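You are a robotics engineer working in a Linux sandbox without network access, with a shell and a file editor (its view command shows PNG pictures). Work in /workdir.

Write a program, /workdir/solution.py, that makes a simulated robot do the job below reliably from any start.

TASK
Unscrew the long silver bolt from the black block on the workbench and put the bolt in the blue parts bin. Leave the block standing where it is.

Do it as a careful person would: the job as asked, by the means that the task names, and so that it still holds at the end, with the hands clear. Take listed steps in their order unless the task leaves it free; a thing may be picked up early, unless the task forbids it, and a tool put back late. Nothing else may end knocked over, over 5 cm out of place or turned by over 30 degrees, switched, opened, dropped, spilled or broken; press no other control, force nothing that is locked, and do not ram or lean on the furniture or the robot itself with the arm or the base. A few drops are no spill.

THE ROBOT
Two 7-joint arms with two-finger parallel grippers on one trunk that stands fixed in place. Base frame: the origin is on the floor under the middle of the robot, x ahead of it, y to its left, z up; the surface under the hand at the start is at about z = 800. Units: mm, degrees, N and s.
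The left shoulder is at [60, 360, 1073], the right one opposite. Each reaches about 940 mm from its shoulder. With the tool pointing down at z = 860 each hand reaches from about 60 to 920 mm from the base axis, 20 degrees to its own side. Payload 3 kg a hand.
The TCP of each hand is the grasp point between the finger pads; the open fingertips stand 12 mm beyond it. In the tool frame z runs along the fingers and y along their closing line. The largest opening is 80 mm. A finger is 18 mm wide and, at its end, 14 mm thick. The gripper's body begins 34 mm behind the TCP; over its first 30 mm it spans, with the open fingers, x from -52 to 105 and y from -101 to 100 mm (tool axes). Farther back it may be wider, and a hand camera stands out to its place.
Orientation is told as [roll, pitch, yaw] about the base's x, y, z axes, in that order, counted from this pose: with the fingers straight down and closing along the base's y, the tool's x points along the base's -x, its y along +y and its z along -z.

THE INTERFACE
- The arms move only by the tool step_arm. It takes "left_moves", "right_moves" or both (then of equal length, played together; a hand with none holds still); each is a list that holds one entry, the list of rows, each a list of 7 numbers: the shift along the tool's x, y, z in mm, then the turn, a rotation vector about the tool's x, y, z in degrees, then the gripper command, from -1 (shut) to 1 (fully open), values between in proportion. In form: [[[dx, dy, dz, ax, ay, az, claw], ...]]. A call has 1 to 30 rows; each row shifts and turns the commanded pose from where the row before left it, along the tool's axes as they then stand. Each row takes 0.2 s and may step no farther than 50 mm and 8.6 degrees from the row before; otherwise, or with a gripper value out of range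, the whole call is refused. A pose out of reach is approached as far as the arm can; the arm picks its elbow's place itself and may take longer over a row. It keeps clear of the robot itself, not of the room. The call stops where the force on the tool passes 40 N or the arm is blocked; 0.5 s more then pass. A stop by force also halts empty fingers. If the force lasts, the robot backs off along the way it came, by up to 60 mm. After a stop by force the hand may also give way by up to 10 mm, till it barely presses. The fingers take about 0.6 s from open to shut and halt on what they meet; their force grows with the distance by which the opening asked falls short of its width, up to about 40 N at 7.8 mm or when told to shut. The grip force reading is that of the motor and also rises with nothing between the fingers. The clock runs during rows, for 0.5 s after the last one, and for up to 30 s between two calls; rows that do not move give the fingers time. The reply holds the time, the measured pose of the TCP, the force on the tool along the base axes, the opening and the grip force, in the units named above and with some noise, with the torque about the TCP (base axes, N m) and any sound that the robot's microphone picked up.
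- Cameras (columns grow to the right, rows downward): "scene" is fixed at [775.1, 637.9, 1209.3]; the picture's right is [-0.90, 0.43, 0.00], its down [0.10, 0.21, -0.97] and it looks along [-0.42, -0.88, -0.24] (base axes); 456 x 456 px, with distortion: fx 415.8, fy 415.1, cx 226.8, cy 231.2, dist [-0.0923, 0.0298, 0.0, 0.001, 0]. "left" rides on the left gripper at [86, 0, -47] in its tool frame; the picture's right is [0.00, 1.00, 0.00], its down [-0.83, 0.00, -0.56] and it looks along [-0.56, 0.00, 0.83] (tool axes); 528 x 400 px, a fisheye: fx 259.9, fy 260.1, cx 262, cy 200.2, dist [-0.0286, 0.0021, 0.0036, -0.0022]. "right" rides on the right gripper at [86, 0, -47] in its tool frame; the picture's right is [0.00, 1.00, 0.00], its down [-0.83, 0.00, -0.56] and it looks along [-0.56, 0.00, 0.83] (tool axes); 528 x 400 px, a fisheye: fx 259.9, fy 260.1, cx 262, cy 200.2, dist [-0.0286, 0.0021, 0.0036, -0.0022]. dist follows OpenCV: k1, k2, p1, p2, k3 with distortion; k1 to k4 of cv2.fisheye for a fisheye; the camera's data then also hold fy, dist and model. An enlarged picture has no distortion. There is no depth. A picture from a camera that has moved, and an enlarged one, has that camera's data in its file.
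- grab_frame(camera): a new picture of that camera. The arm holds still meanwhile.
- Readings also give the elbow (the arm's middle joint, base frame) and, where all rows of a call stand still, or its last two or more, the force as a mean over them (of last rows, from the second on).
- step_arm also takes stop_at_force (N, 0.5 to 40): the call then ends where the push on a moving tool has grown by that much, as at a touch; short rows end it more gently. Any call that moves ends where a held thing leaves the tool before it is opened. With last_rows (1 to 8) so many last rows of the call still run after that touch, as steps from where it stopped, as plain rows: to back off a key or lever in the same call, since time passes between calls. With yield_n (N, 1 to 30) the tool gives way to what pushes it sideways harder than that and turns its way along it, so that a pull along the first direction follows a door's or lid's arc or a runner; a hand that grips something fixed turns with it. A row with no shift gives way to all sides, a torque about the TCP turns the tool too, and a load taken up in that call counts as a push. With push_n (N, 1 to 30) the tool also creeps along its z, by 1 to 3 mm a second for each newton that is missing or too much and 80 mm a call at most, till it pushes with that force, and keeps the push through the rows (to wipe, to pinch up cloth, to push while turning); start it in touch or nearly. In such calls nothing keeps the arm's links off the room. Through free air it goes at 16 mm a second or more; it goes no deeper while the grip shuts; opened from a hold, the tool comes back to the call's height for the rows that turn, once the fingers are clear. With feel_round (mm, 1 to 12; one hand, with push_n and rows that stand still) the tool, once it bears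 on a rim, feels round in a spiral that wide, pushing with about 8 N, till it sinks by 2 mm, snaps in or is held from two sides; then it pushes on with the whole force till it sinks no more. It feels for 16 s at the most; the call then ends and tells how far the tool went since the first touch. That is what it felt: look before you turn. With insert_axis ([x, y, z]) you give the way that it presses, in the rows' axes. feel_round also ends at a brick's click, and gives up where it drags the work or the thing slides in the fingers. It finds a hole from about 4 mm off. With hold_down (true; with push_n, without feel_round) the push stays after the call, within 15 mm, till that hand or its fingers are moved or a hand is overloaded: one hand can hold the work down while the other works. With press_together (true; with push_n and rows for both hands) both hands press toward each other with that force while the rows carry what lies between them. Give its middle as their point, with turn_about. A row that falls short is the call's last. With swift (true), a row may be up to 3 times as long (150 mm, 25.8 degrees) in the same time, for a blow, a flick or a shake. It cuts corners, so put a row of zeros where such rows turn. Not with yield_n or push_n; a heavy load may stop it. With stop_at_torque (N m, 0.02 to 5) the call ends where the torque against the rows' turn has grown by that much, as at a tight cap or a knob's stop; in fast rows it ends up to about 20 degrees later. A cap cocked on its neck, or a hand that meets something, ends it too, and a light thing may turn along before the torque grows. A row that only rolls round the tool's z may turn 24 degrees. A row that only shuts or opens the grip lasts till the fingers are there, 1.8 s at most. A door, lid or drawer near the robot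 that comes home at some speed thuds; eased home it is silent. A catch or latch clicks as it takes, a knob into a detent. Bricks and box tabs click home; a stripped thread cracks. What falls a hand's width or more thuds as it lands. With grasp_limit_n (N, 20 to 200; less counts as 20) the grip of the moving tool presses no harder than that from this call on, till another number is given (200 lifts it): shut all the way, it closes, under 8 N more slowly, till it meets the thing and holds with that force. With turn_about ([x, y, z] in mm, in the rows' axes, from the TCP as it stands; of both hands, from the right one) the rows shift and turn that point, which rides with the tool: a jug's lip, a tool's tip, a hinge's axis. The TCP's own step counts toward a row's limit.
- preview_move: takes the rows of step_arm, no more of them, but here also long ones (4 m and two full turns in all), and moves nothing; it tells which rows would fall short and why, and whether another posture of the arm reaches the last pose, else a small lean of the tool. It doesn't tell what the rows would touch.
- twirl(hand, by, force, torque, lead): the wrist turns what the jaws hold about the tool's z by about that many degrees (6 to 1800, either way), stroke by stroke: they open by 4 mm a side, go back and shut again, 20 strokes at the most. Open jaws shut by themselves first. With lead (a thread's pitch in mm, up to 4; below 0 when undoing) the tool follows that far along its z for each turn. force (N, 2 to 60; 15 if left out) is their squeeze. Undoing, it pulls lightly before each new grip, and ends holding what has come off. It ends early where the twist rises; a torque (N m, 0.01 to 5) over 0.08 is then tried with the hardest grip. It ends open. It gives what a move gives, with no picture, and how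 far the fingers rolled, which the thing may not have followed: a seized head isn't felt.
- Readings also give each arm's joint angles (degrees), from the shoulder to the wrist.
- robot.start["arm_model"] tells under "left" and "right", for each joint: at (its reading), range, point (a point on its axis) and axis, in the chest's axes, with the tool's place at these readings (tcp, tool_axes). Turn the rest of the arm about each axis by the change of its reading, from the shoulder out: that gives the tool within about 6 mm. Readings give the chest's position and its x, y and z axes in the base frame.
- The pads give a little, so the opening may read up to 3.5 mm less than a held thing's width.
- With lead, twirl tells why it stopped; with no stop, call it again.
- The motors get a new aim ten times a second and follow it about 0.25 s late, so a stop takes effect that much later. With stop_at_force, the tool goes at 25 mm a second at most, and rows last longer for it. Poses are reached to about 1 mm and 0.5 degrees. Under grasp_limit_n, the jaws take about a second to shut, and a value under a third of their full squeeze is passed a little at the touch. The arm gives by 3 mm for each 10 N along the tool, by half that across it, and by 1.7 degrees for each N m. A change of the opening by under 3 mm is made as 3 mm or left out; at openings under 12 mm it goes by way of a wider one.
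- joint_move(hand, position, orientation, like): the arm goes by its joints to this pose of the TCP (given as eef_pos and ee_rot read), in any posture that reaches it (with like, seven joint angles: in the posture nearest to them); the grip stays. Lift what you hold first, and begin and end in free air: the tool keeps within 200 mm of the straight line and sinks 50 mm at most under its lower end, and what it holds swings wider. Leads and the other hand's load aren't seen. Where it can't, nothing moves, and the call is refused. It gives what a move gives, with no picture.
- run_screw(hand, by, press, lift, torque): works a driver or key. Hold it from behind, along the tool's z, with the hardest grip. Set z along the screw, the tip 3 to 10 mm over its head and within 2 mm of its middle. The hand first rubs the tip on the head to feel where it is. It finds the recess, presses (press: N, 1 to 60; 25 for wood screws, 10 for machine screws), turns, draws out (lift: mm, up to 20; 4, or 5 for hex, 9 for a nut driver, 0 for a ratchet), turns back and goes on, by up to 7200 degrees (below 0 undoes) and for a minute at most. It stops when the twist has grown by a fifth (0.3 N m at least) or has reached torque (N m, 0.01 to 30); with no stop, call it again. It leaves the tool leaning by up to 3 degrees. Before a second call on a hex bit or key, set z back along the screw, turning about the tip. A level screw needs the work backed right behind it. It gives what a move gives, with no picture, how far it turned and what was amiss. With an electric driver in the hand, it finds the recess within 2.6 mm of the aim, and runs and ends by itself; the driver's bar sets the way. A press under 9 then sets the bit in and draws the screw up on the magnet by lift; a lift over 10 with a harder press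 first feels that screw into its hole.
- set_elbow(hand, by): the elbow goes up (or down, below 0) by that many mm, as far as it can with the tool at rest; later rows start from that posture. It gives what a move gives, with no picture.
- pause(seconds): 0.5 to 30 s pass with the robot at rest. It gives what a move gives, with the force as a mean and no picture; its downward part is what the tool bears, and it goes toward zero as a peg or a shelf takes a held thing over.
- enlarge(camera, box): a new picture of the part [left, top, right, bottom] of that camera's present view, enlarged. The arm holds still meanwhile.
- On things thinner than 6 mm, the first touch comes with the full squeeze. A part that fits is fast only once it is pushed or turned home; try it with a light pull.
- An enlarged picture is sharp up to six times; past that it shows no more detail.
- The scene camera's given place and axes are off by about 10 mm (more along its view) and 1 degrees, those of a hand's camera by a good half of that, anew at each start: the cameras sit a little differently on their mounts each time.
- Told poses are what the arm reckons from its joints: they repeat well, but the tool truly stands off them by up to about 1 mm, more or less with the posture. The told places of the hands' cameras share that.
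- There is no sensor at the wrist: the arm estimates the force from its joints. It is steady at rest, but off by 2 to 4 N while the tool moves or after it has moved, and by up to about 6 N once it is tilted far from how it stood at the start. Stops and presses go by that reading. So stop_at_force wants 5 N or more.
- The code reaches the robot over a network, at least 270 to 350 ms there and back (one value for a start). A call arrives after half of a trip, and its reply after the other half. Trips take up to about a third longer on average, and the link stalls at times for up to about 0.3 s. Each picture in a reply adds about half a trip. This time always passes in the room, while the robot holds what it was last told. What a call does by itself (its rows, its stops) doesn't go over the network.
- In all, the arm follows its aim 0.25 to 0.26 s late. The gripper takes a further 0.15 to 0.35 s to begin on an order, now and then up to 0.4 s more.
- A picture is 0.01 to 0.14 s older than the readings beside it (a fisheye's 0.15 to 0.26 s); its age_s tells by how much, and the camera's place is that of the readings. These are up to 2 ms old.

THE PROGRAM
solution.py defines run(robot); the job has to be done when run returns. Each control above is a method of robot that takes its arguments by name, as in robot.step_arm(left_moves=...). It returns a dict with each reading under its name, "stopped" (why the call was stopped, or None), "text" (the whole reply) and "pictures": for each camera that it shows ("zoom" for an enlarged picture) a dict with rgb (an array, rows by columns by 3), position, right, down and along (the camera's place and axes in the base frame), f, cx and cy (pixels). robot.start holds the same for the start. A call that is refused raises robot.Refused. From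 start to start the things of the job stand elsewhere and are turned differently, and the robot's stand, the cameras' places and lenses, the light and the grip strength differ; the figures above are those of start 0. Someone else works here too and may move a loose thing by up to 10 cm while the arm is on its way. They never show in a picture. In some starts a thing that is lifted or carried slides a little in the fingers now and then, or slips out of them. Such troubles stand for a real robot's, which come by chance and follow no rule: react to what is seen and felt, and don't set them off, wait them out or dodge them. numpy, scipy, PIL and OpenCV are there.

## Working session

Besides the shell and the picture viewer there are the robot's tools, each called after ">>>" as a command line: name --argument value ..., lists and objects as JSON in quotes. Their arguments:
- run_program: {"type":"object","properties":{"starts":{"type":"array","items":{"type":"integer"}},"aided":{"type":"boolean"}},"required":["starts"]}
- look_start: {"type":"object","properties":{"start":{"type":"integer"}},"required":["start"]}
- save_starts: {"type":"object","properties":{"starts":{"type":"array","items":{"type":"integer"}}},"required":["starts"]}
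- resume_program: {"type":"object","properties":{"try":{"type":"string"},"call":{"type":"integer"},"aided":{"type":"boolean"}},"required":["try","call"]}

Start 0 reads:
t: 0.0
left_eef_pos: [500.1, 149.2, 1092.7]
left_ee_rot: [0.0, -0.1, 0.0]
left_contact_force: [0.0, 0.0, 0.0]
left_moment: [0.0, 0.0, 0.0]
left_opening: 80.0
left_finger_force: 0.0
left_joint angles: [18.9, -11.3, 6.4, 128.0, 1.4, 63.1, 24.5]
left_elbow: [75.2, 345.1, 1399.0]
right_eef_pos: [402.2, -324.5, 1129.4]
right_ee_rot: [0.0, 0.0, 0.0]
right_contact_force: [0.0, 0.0, 0.0]
right_moment: [0.0, 0.0, 0.0]
right_opening: 80.0
right_finger_force: 0.0
right_joint angles: [0.3, -39.2, 4.7, 146.2, 3.1, 73.0, 3.0]
right_elbow: [-76.0, -354.0, 1369.9]
chest position: [0.1, -0.0, 1073.1]
chest axes: [[1.0, -0.0002, 0.0], [0.0002, 1.0, 0.0], [0.0, 0.0, 1.0]]
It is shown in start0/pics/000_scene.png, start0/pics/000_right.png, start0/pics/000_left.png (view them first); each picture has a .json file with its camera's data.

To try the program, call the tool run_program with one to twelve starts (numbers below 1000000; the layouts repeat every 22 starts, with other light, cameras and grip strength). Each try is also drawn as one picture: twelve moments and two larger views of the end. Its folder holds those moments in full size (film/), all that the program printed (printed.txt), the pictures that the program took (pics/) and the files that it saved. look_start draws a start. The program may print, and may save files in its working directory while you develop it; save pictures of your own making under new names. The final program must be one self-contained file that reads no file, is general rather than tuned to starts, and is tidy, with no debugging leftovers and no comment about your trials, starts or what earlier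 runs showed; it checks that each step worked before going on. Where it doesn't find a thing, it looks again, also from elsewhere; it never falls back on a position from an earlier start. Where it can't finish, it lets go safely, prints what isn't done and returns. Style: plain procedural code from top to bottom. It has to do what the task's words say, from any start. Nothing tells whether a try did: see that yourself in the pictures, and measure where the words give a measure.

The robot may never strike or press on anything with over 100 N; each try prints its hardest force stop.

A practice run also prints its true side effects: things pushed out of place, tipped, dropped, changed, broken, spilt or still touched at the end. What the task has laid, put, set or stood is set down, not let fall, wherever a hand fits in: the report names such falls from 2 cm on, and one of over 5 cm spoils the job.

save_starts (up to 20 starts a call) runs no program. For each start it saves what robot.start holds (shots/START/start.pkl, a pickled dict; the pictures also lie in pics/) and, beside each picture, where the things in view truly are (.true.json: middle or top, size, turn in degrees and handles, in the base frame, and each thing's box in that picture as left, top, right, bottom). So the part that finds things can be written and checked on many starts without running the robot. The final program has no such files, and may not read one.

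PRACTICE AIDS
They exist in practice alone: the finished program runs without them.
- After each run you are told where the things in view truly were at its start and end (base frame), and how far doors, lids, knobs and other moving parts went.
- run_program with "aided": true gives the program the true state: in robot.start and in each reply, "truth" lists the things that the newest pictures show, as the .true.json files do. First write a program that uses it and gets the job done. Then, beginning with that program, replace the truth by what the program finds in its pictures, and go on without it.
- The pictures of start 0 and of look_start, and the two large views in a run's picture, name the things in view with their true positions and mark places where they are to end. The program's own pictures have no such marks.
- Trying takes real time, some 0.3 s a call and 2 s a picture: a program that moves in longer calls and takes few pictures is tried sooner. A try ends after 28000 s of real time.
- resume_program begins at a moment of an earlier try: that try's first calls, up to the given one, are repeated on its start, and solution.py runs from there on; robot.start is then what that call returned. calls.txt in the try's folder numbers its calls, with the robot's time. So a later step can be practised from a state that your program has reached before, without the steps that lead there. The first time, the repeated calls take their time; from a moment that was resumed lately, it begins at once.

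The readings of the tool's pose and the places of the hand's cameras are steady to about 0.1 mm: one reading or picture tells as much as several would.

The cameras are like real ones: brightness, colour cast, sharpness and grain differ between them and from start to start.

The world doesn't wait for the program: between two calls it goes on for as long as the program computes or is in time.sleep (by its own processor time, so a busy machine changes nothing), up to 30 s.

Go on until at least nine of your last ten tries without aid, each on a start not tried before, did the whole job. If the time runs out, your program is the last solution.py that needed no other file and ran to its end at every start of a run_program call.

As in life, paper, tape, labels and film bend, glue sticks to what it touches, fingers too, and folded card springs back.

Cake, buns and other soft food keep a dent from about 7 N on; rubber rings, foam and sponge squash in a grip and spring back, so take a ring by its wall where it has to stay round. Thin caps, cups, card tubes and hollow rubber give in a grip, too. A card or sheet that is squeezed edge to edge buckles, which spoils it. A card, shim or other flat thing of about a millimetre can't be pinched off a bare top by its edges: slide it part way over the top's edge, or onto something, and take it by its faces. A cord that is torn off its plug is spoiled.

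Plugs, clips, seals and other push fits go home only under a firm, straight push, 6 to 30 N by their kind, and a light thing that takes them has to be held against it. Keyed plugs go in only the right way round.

```bash
cd /workdir; ls -laR . | head -50; cat start0/pics/*.json; nproc; python3 -c "import cv2, numpy, scipy; print(cv2.__version__, numpy.__version__, scipy.__version__)"
```

```text
.:
total 16
drwxr-xr-x  4 agent agent 4096 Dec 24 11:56 .
drwxr-xr-x 22 root  root  4096 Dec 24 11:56 ..
drwxr-xr-x  2 agent agent 4096 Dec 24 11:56 pics
drwxr-xr-x  3 agent agent 4096 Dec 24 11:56 start0

./pics:
total 8
drwxr-xr-x 2 agent agent 4096 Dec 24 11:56 .
drwxr-xr-x 4 agent agent 4096 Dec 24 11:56 ..

./start0:
total 12
drwxr-xr-x 3 agent agent 4096 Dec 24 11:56 .
drwxr-xr-x 4 agent agent 4096 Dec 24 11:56 ..
drwxr-xr-x 2 agent agent 4096 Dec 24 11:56 pics

./start0/pics:
total 964
drwxr-xr-x 2 agent agent   4096 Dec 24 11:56 .
drwxr-xr-x 3 agent agent   4096 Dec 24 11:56 ..
-rw-r--r-- 1 agent agent    270 Jan  1  1970 000_left.json
-rw-r--r-- 1 agent agent 317772 Jan  1  1970 000_left.png
-rw-r--r-- 1 agent agent    270 Jan  1  1970 000_right.json
-rw-r--r-- 1 agent agent 313908 Jan  1  1970 000_right.png
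-rw-r--r-- 1 agent agent    270 Jan  1  1970 000_scene.json
-rw-r--r-- 1 agent agent 331147 Jan  1  1970 000_scene.png
{"position": [413.6, 149.3, 1140.0], "right": [0.0007, 1.0, 0.0012], "down": [0.8263, -0.0012, 0.5632], "along": [0.5632, 0.0005, -0.8263], "f": 259.9, "cx": 262.0, "cy": 200.2, "fy": 260.1, "dist": [-0.0286, 0.0021, 0.0036, -0.0022], "model": "fisheye", "age_s": 0.184}{"position": [315.5, -325.3, 1177.4], "right": [-0.0002, 1.0, 0.0007], "down": [0.8271, -0.0003, 0.562], "along": [0.562, 0.0007, -0.8271], "f": 259.9, "cx": 262.0, "cy": 200.2, "fy": 260.1, "dist": [-0.0286, 0.0021, 0.0036, -0.0022], "model": "fisheye", "age_s": 0.178}{"position": [775.1, 637.9, 1209.3], "right": [-0.9035, 0.4285, 0.0], "down": [0.1014, 0.2139, -0.9716], "along": [-0.4163, -0.8779, -0.2367], "f": 415.8, "cx": 226.8, "cy": 231.2, "fy": 415.1, "dist": [-0.0923, 0.0298, 0.0, 0.001, 0], "model": "radial", "age_s": 0.065}2
4.12.0 2.3.5 1.16.1
```

View /workdir/start0/pics/000_scene.png

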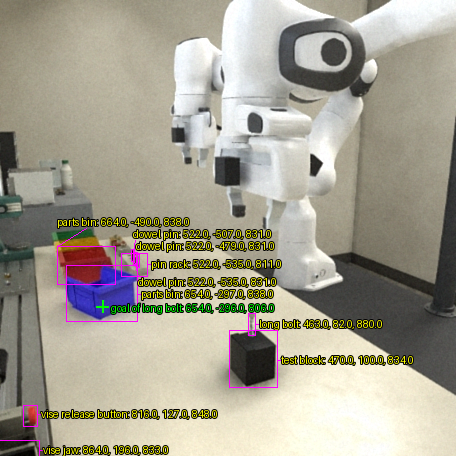

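View /workdir/start0/pics/000_right.png

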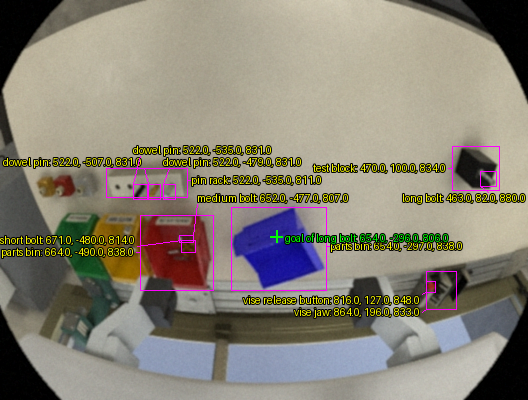

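View /workdir/start0/pics/000_left.png

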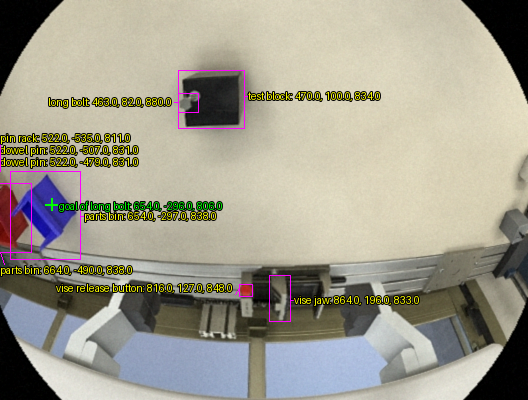

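>>> save_starts --starts '[0,1,2,3,4,5,6,7,8,9,10,11,12,13,14,15,16,17,18,19]'

```text
shots/0: start.pkl, pics/000_scene.true.json, pics/000_right.true.json, pics/000_left.true.json
shots/1: start.pkl, pics/000_scene.true.json, pics/000_right.true.json, pics/000_left.true.json
shots/2: start.pkl, pics/000_scene.true.json, pics/000_right.true.json, pics/000_left.true.json
shots/3: start.pkl, pics/000_scene.true.json, pics/000_right.true.json, pics/000_left.true.json
shots/4: start.pkl, pics/000_scene.true.json, pics/000_right.true.json, pics/000_left.true.json
shots/5: start.pkl, pics/000_scene.true.json, pics/000_right.true.json, pics/000_left.true.json
shots/6: start.pkl, pics/000_scene.true.json, pics/000_right.true.json, pics/000_left.true.json
shots/7: start.pkl, pics/000_scene.true.json, pics/000_right.true.json, pics/000_left.true.json
shots/8: start.pkl, pics/000_scene.true.json, pics/000_right.true.json, pics/000_left.true.json
shots/9: start.pkl, pics/000_scene.true.json, pics/000_right.true.json, pics/000_left.true.json
shots/10: start.pkl, pics/000_scene.true.json, pics/000_right.true.json, pics/000_left.true.json
shots/11: start.pkl, pics/000_scene.true.json, pics/000_right.true.json, pics/000_left.true.json
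shots/12: start.pkl, pics/000_scene.true.json, pics/000_right.true.json, pics/000_left.true.json
shots/13: start.pkl, pics/000_scene.true.json, pics/000_right.true.json, pics/000_left.true.json
shots/14: start.pkl, pics/000_scene.true.json, pics/000_right.true.json, pics/000_left.true.json
shots/15: start.pkl, pics/000_scene.true.json, pics/000_right.true.json, pics/000_left.true.json
shots/16: start.pkl, pics/000_scene.true.json, pics/000_right.true.json, pics/000_left.true.json
shots/17: start.pkl, pics/000_scene.true.json, pics/000_right.true.json, pics/000_left.true.json
shots/18: start.pkl, pics/000_scene.true.json, pics/000_right.true.json, pics/000_left.true.json
shots/19: start.pkl, pics/000_scene.true.json, pics/000_right.true.json, pics/000_left.true.json
```

>>> save_starts --starts '[20,21]'

```text
shots/20: start.pkl, pics/000_scene.true.json, pics/000_right.true.json, pics/000_left.true.json
shots/21: start.pkl, pics/000_scene.true.json, pics/000_right.true.json, pics/000_left.true.json
```

```bash
cd /workdir; ls shots/0 shots/0/pics; cat shots/0/pics/000_right.true.json; echo; python3 -c "
import pickle
s=pickle.load(open('shots/0/start.pkl','rb'))
for k,v in s.items():
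    if k=='pictures':
        for c,p in v.items(): print(c,{a:(b.shape if a=='rgb' else b) for a,b in p.items()})
    else: print(k,repr(v))
"
```

```text
shots/0:
pics
start.pkl

shots/0/pics:
000_left.json
000_left.png
000_left.true.json
000_right.json
000_right.png
000_right.true.json
000_scene.json
000_scene.png
000_scene.true.json
{"time_s": 0.0, "things": [{"name": "long bolt", "centre": [463.0, 82.0, 880.0], "size": [11.0, 13.0, 49.0], "yaw": -90.0, "tilt": 0, "foot_top_z": [855.0, 904.0], "box": [480, 171, 496, 186]}, {"name": "parts bin", "centre": [654.0, -297.0, 838.0], "size": [105.0, 139.0, 76.0], "yaw": 27.0, "tilt": 0, "foot_top_z": [800.0, 876.0], "box": [231, 207, 326, 290]}, {"name": "test block", "centre": [470.0, 100.0, 834.0], "size": [62.0, 56.0, 67.0], "yaw": -90.0, "tilt": 0, "foot_top_z": [800.0, 867.0], "box": [452, 146, 499, 190]}, {"name": "dowel pin", "centre": [522.0, -479.0, 831.0], "size": [10.0, 10.0, 50.0], "yaw": -90.0, "tilt": 0, "foot_top_z": [806.0, 856.0], "box": [163, 184, 175, 199]}, {"name": "dowel pin", "centre": [522.0, -507.0, 831.0], "size": [10.0, 10.0, 50.0], "yaw": -90.0, "tilt": 0, "foot_top_z": [806.0, 856.0], "box": [148, 184, 160, 199]}, {"name": "dowel pin", "centre": [522.0, -535.0, 831.0], "size": [10.0, 10.0, 50.0], "yaw": -90.0, "tilt": 0, "foot_top_z": [806.0, 856.0], "box": [133, 184, 147, 199]}, {"name": "vise release button", "centre": [816.0, 127.0, 848.0], "handles": [[811.0, 127.0, 848.0]], "moves": "slides", "axis": [1.0, 0.0, 0.0], "now": -0.0, "shut_open": [0.0, 6.0], "box": [426, 281, 435, 292]}, {"name": "pin rack", "centre": [522.0, -535.0, 811.0], "size": [150.0, 44.0, 22.0], "yaw": -90.0, "tilt": 0, "foot_top_z": [800.0, 822.0], "box": [106, 168, 187, 197]}, {"name": "parts bin", "centre": [664.0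, -490.0, 838.0], "size": [105.0, 139.0, 76.0], "yaw": -90.0, "tilt": 0, "foot_top_z": [800.0, 876.0], "box": [140, 215, 213, 290]}, {"name": "medium bolt", "centre": [652.0, -477.0, 807.0], "size": [11.0, 13.0, 36.0], "yaw": -8.0, "tilt": 86, "foot_top_z": [798.0, 817.0], "box": [179, 235, 193, 242]}, {"name": "short bolt", "centre": [671.0, -480.0, 814.0], "size": [11.0, 13.0, 30.0], "yaw": -139.0, "tilt": 111, "foot_top_z": [800.0, 827.0], "box": [181, 240, 195, 252]}, {"name": "vise jaw", "centre": [864.0, 196.0, 833.0], "handles": [[864.0, 200.0, 858.0]], "moves": "slides", "axis": [0.0, -1.0, 0.0], "now": 61.6, "shut_open": [0.0, 97.0], "box": [426, 271, 456, 309]}]}
stopped None
text 't: 0.0\nleft_eef_pos: [500.1, 149.2, 1092.7]\nleft_ee_rot: [0.0, -0.1, 0.0]\nleft_contact_force: [0.0, 0.0, 0.0]\nleft_moment: [0.0, 0.0, 0.0]\nleft_opening: 80.0\nleft_finger_force: 0.0\nleft_joint angles: [18.9, -11.3, 6.4, 128.0, 1.4, 63.1, 24.5]\nleft_elbow: [75.2, 345.1, 1399.0]\nright_eef_pos: [402.2, -324.5, 1129.4]\nright_ee_rot: [0.0, 0.0, 0.0]\nright_contact_force: [0.0, 0.0, 0.0]\nright_moment: [0.0, 0.0, 0.0]\nright_opening: 80.0\nright_finger_force: 0.0\nright_joint angles: [0.3, -39.2, 4.7, 146.2, 3.1, 73.0, 3.0]\nright_elbow: [-76.0, -354.0, 1369.9]\nchest position: [0.1, -0.0, 1073.1]\nchest axes: [[1.0, -0.0002, 0.0], [0.0002, 1.0, 0.0], [0.0, 0.0, 1.0]]'
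t 0.0
left_eef_pos [500.1, 149.2, 1092.7]
left_ee_rot [0.0, -0.1, 0.0]
left_contact_force [0.0, 0.0, 0.0]
left_moment [0.0, 0.0, 0.0]
left_opening 80.0
left_finger_force 0.0
left_joint angles [18.9, -11.3, 6.4, 128.0, 1.4, 63.1, 24.5]
left_elbow [75.2, 345.1, 1399.0]
right_eef_pos [402.2, -324.5, 1129.4]
right_ee_rot [0.0, 0.0, 0.0]
right_contact_force [0.0, 0.0, 0.0]
right_moment [0.0, 0.0, 0.0]
right_opening 80.0
right_finger_force 0.0
right_joint angles [0.3, -39.2, 4.7, 146.2, 3.1, 73.0, 3.0]
right_elbow [-76.0, -354.0, 1369.9]
chest position [0.1, -0.0, 1073.1]
chest axes [[1.0, -0.0002, 0.0], [0.0002, 1.0, 0.0], [0.0, 0.0, 1.0]]
scene {'position': array([ 775.1,  637.9, 1209.3]), 'right': array([-0.9035,  0.4285,  0.    ]), 'down': array([ 0.1014,  0.2139, -0.9716]), 'along': array([-0.4163, -0.8779, -0.2367]), 'f': 415.8, 'cx': 226.8, 'cy': 231.2, 'fy': 415.1, 'dist': array([-0.0923,  0.0298,  0.    ,  0.001 ,  0.    ]), 'model': 'radial', 'age_s': 0.065, 'rgb': (456, 456, 3)}
right {'position': array([ 315.5, -325.3, 1177.4]), 'right': array([-2.e-04,  1.e+00,  7.e-04]), 'down': array([ 8.271e-01, -3.000e-04,  5.620e-01]), 'along': array([ 5.620e-01,  7.000e-04, -8.271e-01]), 'f': 259.9, 'cx': 262.0, 'cy': 200.2, 'fy': 260.1, 'dist': array([-0.0286,  0.0021,  0.0036, -0.0022]), 'model': 'fisheye', 'age_s': 0.178, 'rgb': (400, 528, 3)}
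left {'position': array([ 413.6,  149.3, 1140. ]), 'right': array([7.0e-04, 1.0e+00, 1.2e-03]), 'down': array([ 0.8263, -0.0012,  0.5632]), 'along': array([ 5.632e-01,  5.000e-04, -8.263e-01]), 'f': 259.9, 'cx': 262.0, 'cy': 200.2, 'fy': 260.1, 'dist': array([-0.0286,  0.0021,  0.0036, -0.0022]), 'model': 'fisheye', 'age_s': 0.184, 'rgb': (400, 528, 3)}
arm_model {'left': {'at': [18.86, -11.26, 6.4, 128.0, 1.35, 63.11, 24.51], 'range': [[-164.0, 164.0], [-99.0, 99.0], [-164.0, 164.0], [6.0, 174.0], [-164.0, 164.0], [-33.0, 179.0], [-209.0, 119.0]], 'point': [[60.0, 360.0, 0.0], [60.0, 360.0, 0.0], [1.6, 380.0, 309.9], [74.7, 345.3, 325.9], [419.6, 185.8, 226.4], [419.6, 185.8, 226.4], [499.8, 149.3, 119.6]], 'axis': [[0.0, 0.0, -1.0], [0.3233, 0.9463, 0.0], [0.1848, -0.0632, -0.9807], [0.4247, 0.9051, 0.0218], [-0.8122, 0.3703, 0.4508], [0.4152, 0.9097, 0.0007], [-0.0018, 0.0001, 1.0]], 'slides': [False, False, False, False, False, False, False], 'tcp': [500.0, 149.3, 19.6], 'tool_axes': [[-1.0, 0.0004, -0.0018], [0.0004, 1.0, 0.0], [0.0018, -0.0001, -1.0]]}, 'right': {'at': [0.27, -39.23, 4.71, 146.16, 3.09, 72.98, 3.0], 'range': [[-164.0, 164.0], [-99.0, 99.0], [-164.0, 164.0], [6.0, 174.0], [-164.0, 164.0], [-33.0, 179.0], [-209.0, 119.0]], 'point': [[60.0, -360.0, 0.0], [60.0, -360.0, 0.0], [-139.8, -360.9, 244.8], [-76.2, -353.9, 296.8], [314.3, -328.8, 263.3], [314.3, -328.8, 263.3], [402.3, -324.3, 156.3]], 'axis': [[0.0, 0.0, 1.0], [-0.0047, 1.0, 0.0], [-0.6324, -0.0029, 0.7746], [-0.0683, 0.9963, -0.0519], [0.955, 0.0502, -0.2924], [-0.0526, 0.9986, -0.0003], [0.0004, -0.0003, -1.0]], 'slides': [False, False, False, False, False, False, False], 'tcp': [402.3, -324.3, 56.3], 'tool_axes': [[-1.0, -0.0003, -0.0004], [-0.0003, 1.0, -0.0003], [0.0004, -0.0003, -1.0]]}}
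```

```bash
cd /workdir; cat > summ.py <<'E'
import pickle, json
for i in range(22):
    s=pickle.load(open(f'shots/{i}/start.pkl','rb'))
    T={}
    for c in ['scene','left','right']:
        for t in json.load(open(f'shots/{i}/pics/000_{c}.true.json'))['things']:
            T.setdefault((t['name'],tuple(t['centre'])),[t,[]])[1].append(c[0])
    print(i,s['left_eef_pos'],s['left_ee_rot'],s['right_eef_pos'],s['right_ee_rot'],s['chest position'],s['pictures']['scene']['position'])
    for k,(t,cs) in sorted(T.items()):
        if 'dowel' in k[0] or 'button' in k[0]: continue
        print('    ',t['name'],t['centre'],t.get('size'),t.get('yaw'),t.get('tilt'),t.get('foot_top_z'),''.join(cs))
E
python3 summ.py
python3 -c "
from PIL import Image
for c in ['scene','left','right']:
    ims=[Image.open(f'shots/{i}/pics/000_{c}.png') for i in range(22)]
    for part in range(2):
        sub=ims[part*12:part*12+12]
        w,h=528,456
        M=Image.new('RGB',(w*4,h*3))
        for j,im in enumerate(sub): M.paste(im,((j%4)*w,(j//4)*h))
        M.save(f'pics/m_{c}{part}.png')
"
```

```text
0 [500.1, 149.2, 1092.7] [0.0, -0.1, 0.0] [402.2, -324.5, 1129.4] [0.0, 0.0, 0.0] [0.1, -0.0, 1073.1] [ 775.1  637.9 1209.3]
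     long bolt [463.0, 82.0, 880.0] [11.0, 13.0, 49.0] -90.0 0 [855.0, 904.0] slr
     medium bolt [652.0, -477.0, 807.0] [11.0, 13.0, 36.0] -8.0 86 [798.0, 817.0] slr
     parts bin [654.0, -297.0, 838.0] [105.0, 139.0, 76.0] 27.0 0 [800.0, 876.0] slr
     parts bin [664.0, -490.0, 838.0] [105.0, 139.0, 76.0] -90.0 0 [800.0, 876.0] slr
     pin rack [522.0, -535.0, 811.0] [150.0, 44.0, 22.0] -90.0 0 [800.0, 822.0] slr
     short bolt [671.0, -480.0, 814.0] [11.0, 13.0, 30.0] -139.0 111 [800.0, 827.0] slr
     test block [470.0, 100.0, 834.0] [62.0, 56.0, 67.0] -90.0 0 [800.0, 867.0] slr
     vise jaw [864.0, 196.0, 833.0] None None None None slr
1 [601.2, 208.1, 1124.6] [0.0, -0.1, 0.0] [576.6, -308.6, 1190.5] [0.0, 0.0, 0.0] [0.0, -0.0, 1073.1] [ 130.3 -757.6 1142.1]
     long bolt [512.0, 82.0, 880.0] [11.0, 13.0, 49.0] -90.0 0 [855.0, 904.0] slr
     medium bolt [693.0, -451.0, 807.0] [11.0, 13.0, 36.0] -76.0 86 [798.0, 817.0] slr
     medium bolt [702.0, -476.0, 807.0] [11.0, 13.0, 36.0] -8.0 86 [798.0, 817.0] slr
     medium bolt [733.0, -484.0, 807.0] [11.0, 13.0, 36.0] -124.0 86 [801.0, 814.0] slr
     medium bolt [733.0, -458.0, 807.0] [11.0, 13.0, 36.0] -112.0 86 [798.0, 817.0] slr
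     parts bin [708.0, -212.0, 838.0] [105.0, 139.0, 76.0] -116.0 0 [800.0, 876.0] slr
     parts bin [714.0, -490.0, 838.0] [105.0, 139.0, 76.0] -90.0 0 [800.0, 876.0] slr
     pin rack [572.0, -535.0, 811.0] [150.0, 44.0, 22.0] -90.0 0 [800.0, 822.0] slr
     short bolt [721.0, -480.0, 814.0] [11.0, 13.0, 30.0] -139.0 111 [800.0, 827.0] slr
     short bolt [725.0, -478.0, 807.0] [11.0, 13.0, 30.0] -123.0 84 [801.0, 814.0] slr
     test block [520.0, 100.0, 834.0] [62.0, 56.0, 67.0] -90.0 0 [800.0, 867.0] slr
     vise jaw [914.0, 196.0, 833.0] None None None None slr
2 [539.8, 144.9, 1099.8] [0.0, 0.0, 0.0] [541.4, -345.1, 1098.0] [0.0, 0.0, 0.0] [-0.1, 0.1, 1073.0] [ 282.4  622.4 1276.7]
     long bolt [462.0, 132.0, 880.0] [11.0, 13.0, 49.0] -90.0 0 [855.0, 904.0] slr
     medium bolt [652.0, -426.0, 807.0] [11.0, 13.0, 36.0] -8.0 86 [798.0, 817.0] slr
     medium bolt [683.0, -434.0, 807.0] [11.0, 13.0, 36.0] -124.0 86 [801.0, 814.0] slr
     medium bolt [683.0, -408.0, 807.0] [11.0, 13.0, 36.0] -112.0 86 [798.0, 817.0] slr
     medium bolt [691.0, -463.0, 810.0] [11.0, 13.0, 36.0] 48.0 77 [798.0, 822.0] slr
     medium bolt [714.0, -452.0, 807.0] [11.0, 13.0, 36.0] -179.0 86 [798.0, 817.0] slr
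     parts bin [587.0, -221.0, 838.0] [105.0, 139.0, 76.0] -66.0 0 [800.0, 876.0] slr
     parts bin [664.0, -440.0, 838.0] [105.0, 139.0, 76.0] -90.0 0 [800.0, 876.0] slr
     pin rack [522.0, -485.0, 811.0] [150.0, 44.0, 22.0] -90.0 0 [800.0, 822.0] slr
     short bolt [671.0, -430.0, 814.0] [11.0, 13.0, 30.0] -139.0 111 [800.0, 827.0] slr
     short bolt [675.0, -428.0, 807.0] [11.0, 13.0, 30.0] -123.0 84 [801.0, 814.0] slr
     short bolt [694.0, -447.0, 807.0] [11.0, 13.0, 30.0] 131.0 84 [798.0, 817.0] slr
     test block [470.0, 150.0, 834.0] [62.0, 56.0, 67.0] -90.0 0 [800.0, 867.0] slr
3 [584.0, 250.7, 1158.0] [0.0, 0.0, 0.0] [667.0, -163.9, 1160.2] [0.1, 0.0, 0.0] [0.1, 0.1, 1073.0] [ 756.8 -622.4 1288.5]
     long bolt [463.0, 82.0, 880.0] [11.0, 13.0, 49.0] -90.0 0 [855.0, 904.0] slr
     parts bin [379.0, -33.0, 838.0] [105.0, 139.0, 76.0] 24.0 0 [800.0, 876.0] slr
     test block [470.0, 100.0, 834.0] [62.0, 56.0, 67.0] -90.0 0 [800.0, 867.0] slr
     vise handle [864.0, 14.0, 847.0] None None None None slr
     vise jaw [864.0, 196.0, 833.0] None None None None slr
4 [548.0, 360.2, 1133.7] [0.0, 0.0, 0.0] [618.2, -174.5, 1193.1] [0.0, 0.0, 0.0] [-0.1, 0.2, 1073.1] [-174.5  948.3 1387.1]
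     long bolt [463.0, 132.0, 880.0] [11.0, 13.0, 49.0] -90.0 0 [855.0, 904.0] slr
     parts bin [672.0, 35.0, 838.0] [105.0, 139.0, 76.0] 174.0 0 [800.0, 876.0] slr
     test block [470.0, 150.0, 834.0] [62.0, 56.0, 67.0] -90.0 0 [800.0, 867.0] slr
5 [576.0, 284.9, 1189.8] [0.0, 0.0, 0.0] [551.4, -205.4, 1178.9] [0.0, -0.1, 0.0] [0.0, 0.1, 1072.9] [ 305.6  772.4 1149.1]
     long bolt [463.0, 82.0, 880.0] [11.0, 13.0, 49.0] -90.0 0 [855.0, 904.0] slr
     parts bin [661.0, -7.0, 838.0] [105.0, 139.0, 76.0] -25.0 0 [800.0, 876.0] slr
     test block [470.0, 100.0, 834.0] [62.0, 56.0, 67.0] -90.0 0 [800.0, 867.0] slr
6 [641.1, 179.3, 1108.3] [0.0, 0.0, -0.1] [551.8, -266.9, 1183.6] [0.0, 0.0, 0.0] [-0.3, 0.2, 1072.8] [ 461.5  735.4 1220.4]
     long bolt [462.0, 32.0, 880.0] [11.0, 13.0, 49.0] -90.0 0 [855.0, 904.0] slr
     parts bin [669.0, -192.0, 838.0] [105.0, 139.0, 76.0] -4.0 0 [800.0, 876.0] slr
     test block [470.0, 50.0, 834.0] [62.0, 56.0, 67.0] -90.0 0 [800.0, 867.0] slr
     vise handle [864.0, -36.0, 847.0] None None None None slr
     vise jaw [864.0, 146.0, 833.0] None None None None slr
7 [541.1, 204.8, 1095.1] [0.0, 0.0, 0.0] [587.3, -280.9, 1092.2] [0.1, 0.1, 0.1] [-0.0, -0.1, 1073.1] [  85.3 -646.1 1306.7]
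     long bolt [462.0, 132.0, 880.0] [11.0, 13.0, 49.0] -90.0 0 [855.0, 904.0] slr
     medium bolt [643.0, -401.0, 807.0] [11.0, 13.0, 36.0] -76.0 86 [798.0, 817.0] slr
     medium bolt [652.0, -426.0, 807.0] [11.0, 13.0, 36.0] -8.0 86 [798.0, 817.0] slr
     medium bolt [683.0, -434.0, 807.0] [11.0, 13.0, 36.0] -124.0 86 [801.0, 814.0] slr
     medium bolt [683.0, -408.0, 807.0] [11.0, 13.0, 36.0] -112.0 86 [798.0, 817.0] slr
     medium bolt [691.0, -463.0, 810.0] [11.0, 13.0, 36.0] 48.0 77 [798.0, 822.0] slr
     medium bolt [714.0, -452.0, 807.0] [11.0, 13.0, 36.0] -179.0 86 [798.0, 817.0] slr
     parts bin [568.0, -139.0, 838.0] [105.0, 139.0, 76.0] -60.0 0 [800.0, 876.0] slr
     parts bin [664.0, -440.0, 838.0] [105.0, 139.0, 76.0] -90.0 0 [800.0, 876.0] slr
     short bolt [671.0, -430.0, 814.0] [11.0, 13.0, 30.0] -139.0 111 [800.0, 827.0] slr
     short bolt [675.0, -428.0, 807.0] [11.0, 13.0, 30.0] -123.0 84 [801.0, 814.0] slr
     short bolt [694.0, -447.0, 807.0] [11.0, 13.0, 30.0] 131.0 84 [798.0, 817.0] slr
     test block [470.0, 150.0, 834.0] [62.0, 56.0, 67.0] -90.0 0 [800.0, 867.0] slr
8 [541.3, 127.0, 1148.5] [0.0, 0.0, 0.0] [442.6, -344.2, 1159.5] [0.0, 0.0, 0.0] [-0.0, -0.1, 1073.0] [  -1.6  905.1 1177.1]
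     long bolt [463.0, 32.0, 880.0] [11.0, 13.0, 49.0] -90.0 0 [855.0, 904.0] slr
     medium bolt [652.0, -527.0, 807.0] [11.0, 13.0, 36.0] -8.0 86 [798.0, 817.0] slr
     parts bin [497.0, -237.0, 838.0] [105.0, 139.0, 76.0] 51.0 0 [800.0, 876.0] slr
     parts bin [664.0, -540.0, 838.0] [105.0, 139.0, 76.0] -90.0 0 [800.0, 876.0] slr
     pin rack [522.0, -585.0, 811.0] [150.0, 44.0, 22.0] -90.0 0 [800.0, 822.0] slr
     test block [470.0, 50.0, 834.0] [62.0, 56.0, 67.0] -90.0 0 [800.0, 867.0] slr
9 [641.2, 279.9, 1106.8] [0.0, 0.0, 0.1] [462.2, -246.9, 1141.8] [0.0, 0.0, -0.1] [-0.1, 0.1, 1073.0] [  58.4 1040.9 1242.7]
     long bolt [513.0, 82.0, 880.0] [11.0, 13.0, 49.0] -90.0 0 [855.0, 904.0] slr
     parts bin [552.0, -96.0, 838.0] [105.0, 139.0, 76.0] -7.0 0 [800.0, 876.0] slr
     test block [520.0, 100.0, 834.0] [62.0, 56.0, 67.0] -90.0 0 [800.0, 867.0] slr
     vise jaw [914.0, 196.0, 833.0] None None None None slr
10 [572.3, 322.8, 1097.9] [0.0, 0.1, -0.1] [652.4, -227.5, 1156.4] [0.0, 0.0, 0.0] [-0.1, 0.1, 1073.1] [  48.3 1139.2 1230.2]
     long bolt [513.0, 132.0, 880.0] [11.0, 13.0, 49.0] -90.0 0 [855.0, 904.0] slr
     medium bolt [702.0, -427.0, 807.0] [11.0, 13.0, 36.0] -8.0 86 [798.0, 817.0] slr
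     medium bolt [732.0, -435.0, 807.0] [11.0, 13.0, 36.0] -124.0 86 [801.0, 814.0] slr
     medium bolt [741.0, -463.0, 810.0] [11.0, 13.0, 36.0] 48.0 77 [798.0, 822.0] slr
     medium bolt [764.0, -453.0, 807.0] [11.0, 13.0, 36.0] -179.0 86 [798.0, 817.0] slr
     parts bin [430.0, -12.0, 838.0] [105.0, 139.0, 76.0] -68.0 0 [800.0, 876.0] slr
     parts bin [714.0, -440.0, 838.0] [105.0, 139.0, 76.0] -90.0 0 [800.0, 876.0] slr
     pin rack [572.0, -485.0, 811.0] [150.0, 44.0, 22.0] -90.0 0 [800.0, 822.0] slr
     short bolt [721.0, -430.0, 814.0] [11.0, 13.0, 30.0] -139.0 111 [800.0, 827.0] slr
     short bolt [743.0, -447.0, 807.0] [11.0, 13.0, 30.0] 131.0 84 [798.0, 817.0] slr
     test block [520.0, 150.0, 834.0] [62.0, 56.0, 67.0] -90.0 0 [800.0, 867.0] slr
     vise jaw [914.0, 246.0, 833.0] None None None None slr
11 [533.9, 161.2, 1134.7] [0.0, 0.0, 0.0] [457.8, -245.6, 1097.9] [-0.1, 0.0, 0.1] [0.1, 0.1, 1073.1] [ 869.5  623.4 1156.3]
     long bolt [463.0, 32.0, 880.0] [11.0, 13.0, 49.0] -90.0 0 [855.0, 904.0] slr
     parts bin [657.0, -160.0, 838.0] [105.0, 139.0, 76.0] -13.0 0 [800.0, 876.0] slr
     pin rack [522.0, -585.0, 811.0] [150.0, 44.0, 22.0] -90.0 0 [800.0, 822.0] slr
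     test block [470.0, 50.0, 834.0] [62.0, 56.0, 67.0] -90.0 0 [800.0, 867.0] slr
     vise jaw [864.0, 146.0, 833.0] None None None None slr
12 [657.0, 150.5, 1149.5] [0.0, 0.0, 0.0] [497.5, -245.7, 1156.3] [-0.1, 0.0, 0.0] [0.1, -0.1, 1072.8] [ 169.9  654.4 1157.8]
     long bolt [463.0, 82.0, 880.0] [11.0, 13.0, 49.0] -90.0 0 [855.0, 904.0] slr
     parts bin [656.0, -261.0, 838.0] [105.0, 139.0, 76.0] -30.0 0 [800.0, 876.0] slr
     parts bin [664.0, -490.0, 838.0] [105.0, 139.0, 76.0] -90.0 0 [800.0, 876.0] slr
     test block [470.0, 100.0, 834.0] [62.0, 56.0, 67.0] -90.0 0 [800.0, 867.0] slr
     vise handle [864.0, 14.0, 847.0] None None None None slr
     vise jaw [864.0, 196.0, 833.0] None None None None slr
13 [511.8, 123.1, 1133.3] [0.0, 0.0, -0.1] [500.3, -292.4, 1177.9] [0.0, 0.0, 0.0] [0.0, 0.1, 1072.9] [ 106.2 -756.7 1146.9]
     long bolt [512.0, 82.0, 880.0] [11.0, 13.0, 49.0] -90.0 0 [855.0, 904.0] slr
     parts bin [762.0, -222.0, 838.0] [105.0, 139.0, 76.0] -79.0 0 [800.0, 876.0] slr
     pin rack [572.0, -535.0, 811.0] [150.0, 44.0, 22.0] -90.0 0 [800.0, 822.0] slr
     test block [520.0, 100.0, 834.0] [62.0, 56.0, 67.0] -90.0 0 [800.0, 867.0] slr
14 [628.2, 157.6, 1164.5] [0.0, 0.1, 0.0] [469.5, -287.9, 1094.1] [0.0, 0.0, 0.0] [0.1, 0.1, 1072.9] [ 360.3  666.7 1216.2]
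     long bolt [463.0, 82.0, 880.0] [11.0, 13.0, 49.0] -90.0 0 [855.0, 904.0] slr
     medium bolt [652.0, -477.0, 807.0] [11.0, 13.0, 36.0] -8.0 86 [798.0, 817.0] slr
     medium bolt [691.0, -513.0, 810.0] [11.0, 13.0, 36.0] 48.0 77 [798.0, 822.0] slr
     medium bolt [714.0, -503.0, 807.0] [11.0, 13.0, 36.0] -179.0 86 [798.0, 817.0] slr
     parts bin [618.0, -145.0, 838.0] [105.0, 139.0, 76.0] -150.0 0 [800.0, 876.0] slr
     parts bin [664.0, -490.0, 838.0] [105.0, 139.0, 76.0] -90.0 0 [800.0, 876.0] slr
     pin rack [522.0, -535.0, 811.0] [150.0, 44.0, 22.0] -90.0 0 [800.0, 822.0] slr
     test block [470.0, 100.0, 834.0] [62.0, 56.0, 67.0] -90.0 0 [800.0, 867.0] slr
     vise handle [864.0, 14.0, 847.0] None None None None slr
     vise jaw [864.0, 196.0, 833.0] None None None None slr
15 [606.0, 256.5, 1195.6] [0.0, -0.1, 0.0] [499.5, -263.9, 1145.5] [0.0, 0.0, 0.0] [0.2, 0.0, 1073.1] [  19.8 -654.4 1195. ]
     long bolt [513.0, 132.0, 880.0] [11.0, 13.0, 49.0] -90.0 0 [855.0, 904.0] slr
     medium bolt [702.0, -427.0, 807.0] [11.0, 13.0, 36.0] -8.0 86 [798.0, 817.0] slr
     medium bolt [732.0, -435.0, 807.0] [11.0, 13.0, 36.0] -124.0 86 [801.0, 814.0] slr
     parts bin [547.0, -145.0, 838.0] [105.0, 139.0, 76.0] -173.0 0 [800.0, 876.0] slr
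     parts bin [714.0, -440.0, 838.0] [105.0, 139.0, 76.0] -90.0 0 [800.0, 876.0] slr
     pin rack [572.0, -485.0, 811.0] [150.0, 44.0, 22.0] -90.0 0 [800.0, 822.0] slr
     short bolt [721.0, -430.0, 814.0] [11.0, 13.0, 30.0] -139.0 111 [800.0, 827.0] slr
     test block [520.0, 150.0, 834.0] [62.0, 56.0, 67.0] -90.0 0 [800.0, 867.0] slr
16 [563.5, 327.2, 1102.0] [0.0, 0.0, 0.0] [482.0, -206.5, 1099.5] [0.0, 0.0, 0.0] [-0.0, -0.1, 1073.0] [  71.6  697.2 1266.7]
     long bolt [463.0, 82.0, 880.0] [11.0, 13.0, 49.0] -90.0 0 [855.0, 904.0] slr
     parts bin [664.0, -490.0, 838.0] [105.0, 139.0, 76.0] -90.0 0 [800.0, 876.0] slr
     parts bin [764.0, -31.0, 838.0] [105.0, 139.0, 76.0] 13.0 0 [800.0, 876.0] slr
     pin rack [522.0, -535.0, 811.0] [150.0, 44.0, 22.0] -90.0 0 [800.0, 822.0] slr
     test block [470.0, 100.0, 834.0] [62.0, 56.0, 67.0] -90.0 0 [800.0, 867.0] slr
     vise jaw [864.0, 196.0, 833.0] None None None None slr
17 [611.6, 328.0, 1169.3] [0.0, 0.0, -0.1] [492.4, -176.0, 1122.6] [0.0, 0.0, 0.0] [-0.1, -0.0, 1073.1] [  70.8  784.  1177.1]
     long bolt [463.0, 132.0, 880.0] [11.0, 13.0, 49.0] -90.0 0 [855.0, 904.0] slr
     parts bin [664.0, -440.0, 838.0] [105.0, 139.0, 76.0] -90.0 0 [800.0, 876.0] slr
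     parts bin [827.0, -79.0, 838.0] [105.0, 139.0, 76.0] -7.0 0 [800.0, 876.0] slr
     pin rack [522.0, -485.0, 811.0] [150.0, 44.0, 22.0] -90.0 0 [800.0, 822.0] slr
     test block [470.0, 150.0, 834.0] [62.0, 56.0, 67.0] -90.0 0 [800.0, 867.0] slr
     vise jaw [864.0, 246.0, 833.0] None None None None slr
18 [585.9, 181.4, 1126.9] [0.0, 0.0, 0.0] [462.3, -275.8, 1184.1] [0.0, 0.1, 0.0] [-0.2, -0.2, 1073.0] [  52.2 -664.9 1261.2]
     long bolt [463.0, 82.0, 880.0] [11.0, 13.0, 49.0] -90.0 0 [855.0, 904.0] slr
     parts bin [505.0, -134.0, 838.0] [105.0, 139.0, 76.0] -153.0 0 [800.0, 876.0] slr
     test block [470.0, 100.0, 834.0] [62.0, 56.0, 67.0] -90.0 0 [800.0, 867.0] slr
     vise handle [864.0, 14.0, 847.0] None None None None slr
     vise jaw [864.0, 196.0, 833.0] None None None None slr
19 [623.7, 217.3, 1118.1] [0.0, 0.0, -0.1] [611.5, -251.8, 1194.8] [0.0, 0.0, 0.0] [-0.1, -0.0, 1072.9] [  43.3  595.8 1202.8]
     long bolt [513.0, 82.0, 880.0] [11.0, 13.0, 49.0] -90.0 0 [855.0, 904.0] slr
     parts bin [677.0, -155.0, 838.0] [105.0, 139.0, 76.0] -7.0 0 [800.0, 876.0] slr
     parts bin [714.0, -490.0, 838.0] [105.0, 139.0, 76.0] -90.0 0 [800.0, 876.0] slr
     test block [520.0, 100.0, 834.0] [62.0, 56.0, 67.0] -90.0 0 [800.0, 867.0] slr
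     vise handle [914.0, 14.0, 847.0] None None None None slr
     vise jaw [914.0, 196.0, 833.0] None None None None slr
20 [577.2, 238.3, 1128.2] [0.0, 0.0, 0.0] [498.9, -174.4, 1120.3] [0.0, 0.1, -0.1] [0.1, 0.0, 1072.8] [ 113.4 1031.7 1425.3]
     long bolt [463.0, 132.0, 880.0] [11.0, 13.0, 49.0] -90.0 0 [855.0, 904.0] slr
     parts bin [602.0, -94.0, 838.0] [105.0, 139.0, 76.0] 159.0 0 [800.0, 876.0] slr
     parts bin [664.0, -440.0, 838.0] [105.0, 139.0, 76.0] -90.0 0 [800.0, 876.0] slr
     pin rack [522.0, -485.0, 811.0] [150.0, 44.0, 22.0] -90.0 0 [800.0, 822.0] slr
     test block [470.0, 150.0, 834.0] [62.0, 56.0, 67.0] -90.0 0 [800.0, 867.0] slr
     vise handle [864.0, 64.0, 847.0] None None None None slr
     vise jaw [864.0, 246.0, 833.0] None None None None slr
21 [570.0, 175.5, 1191.2] [0.0, 0.0, 0.0] [567.6, -405.8, 1169.6] [0.1, 0.0, 0.1] [0.1, -0.1, 1073.0] [ 209.3  643.7 1199.9]
     long bolt [462.0, 32.0, 880.0] [11.0, 13.0, 49.0] -90.0 0 [855.0, 904.0] slr
     medium bolt [652.0, -526.0, 807.0] [11.0, 13.0, 36.0] -8.0 86 [798.0, 817.0] slr
     medium bolt [683.0, -534.0, 807.0] [11.0, 13.0, 36.0] -124.0 86 [801.0, 814.0] slr
     medium bolt [691.0, -563.0, 810.0] [11.0, 13.0, 36.0] 48.0 77 [798.0, 822.0] slr
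     medium bolt [714.0, -552.0, 807.0] [11.0, 13.0, 36.0] -179.0 86 [798.0, 817.0] slr
     parts bin [558.0, -202.0, 838.0] [105.0, 139.0, 76.0] 179.0 0 [800.0, 876.0] slr
     parts bin [664.0, -660.0, 838.0] [105.0, 139.0, 76.0] -90.0 0 [800.0, 876.0] slr
     parts bin [664.0, -540.0, 838.0] [105.0, 139.0, 76.0] -90.0 0 [800.0, 876.0] slr
     pin rack [522.0, -585.0, 811.0] [150.0, 44.0, 22.0] -90.0 0 [800.0, 822.0] slr
     short bolt [671.0, -530.0, 814.0] [11.0, 13.0, 30.0] -139.0 111 [800.0, 827.0] slr
     short bolt [675.0, -528.0, 807.0] [11.0, 13.0, 30.0] -123.0 84 [801.0, 814.0] slr
     test block [470.0, 50.0, 834.0] [62.0, 56.0, 67.0] -90.0 0 [800.0, 867.0] slr
```

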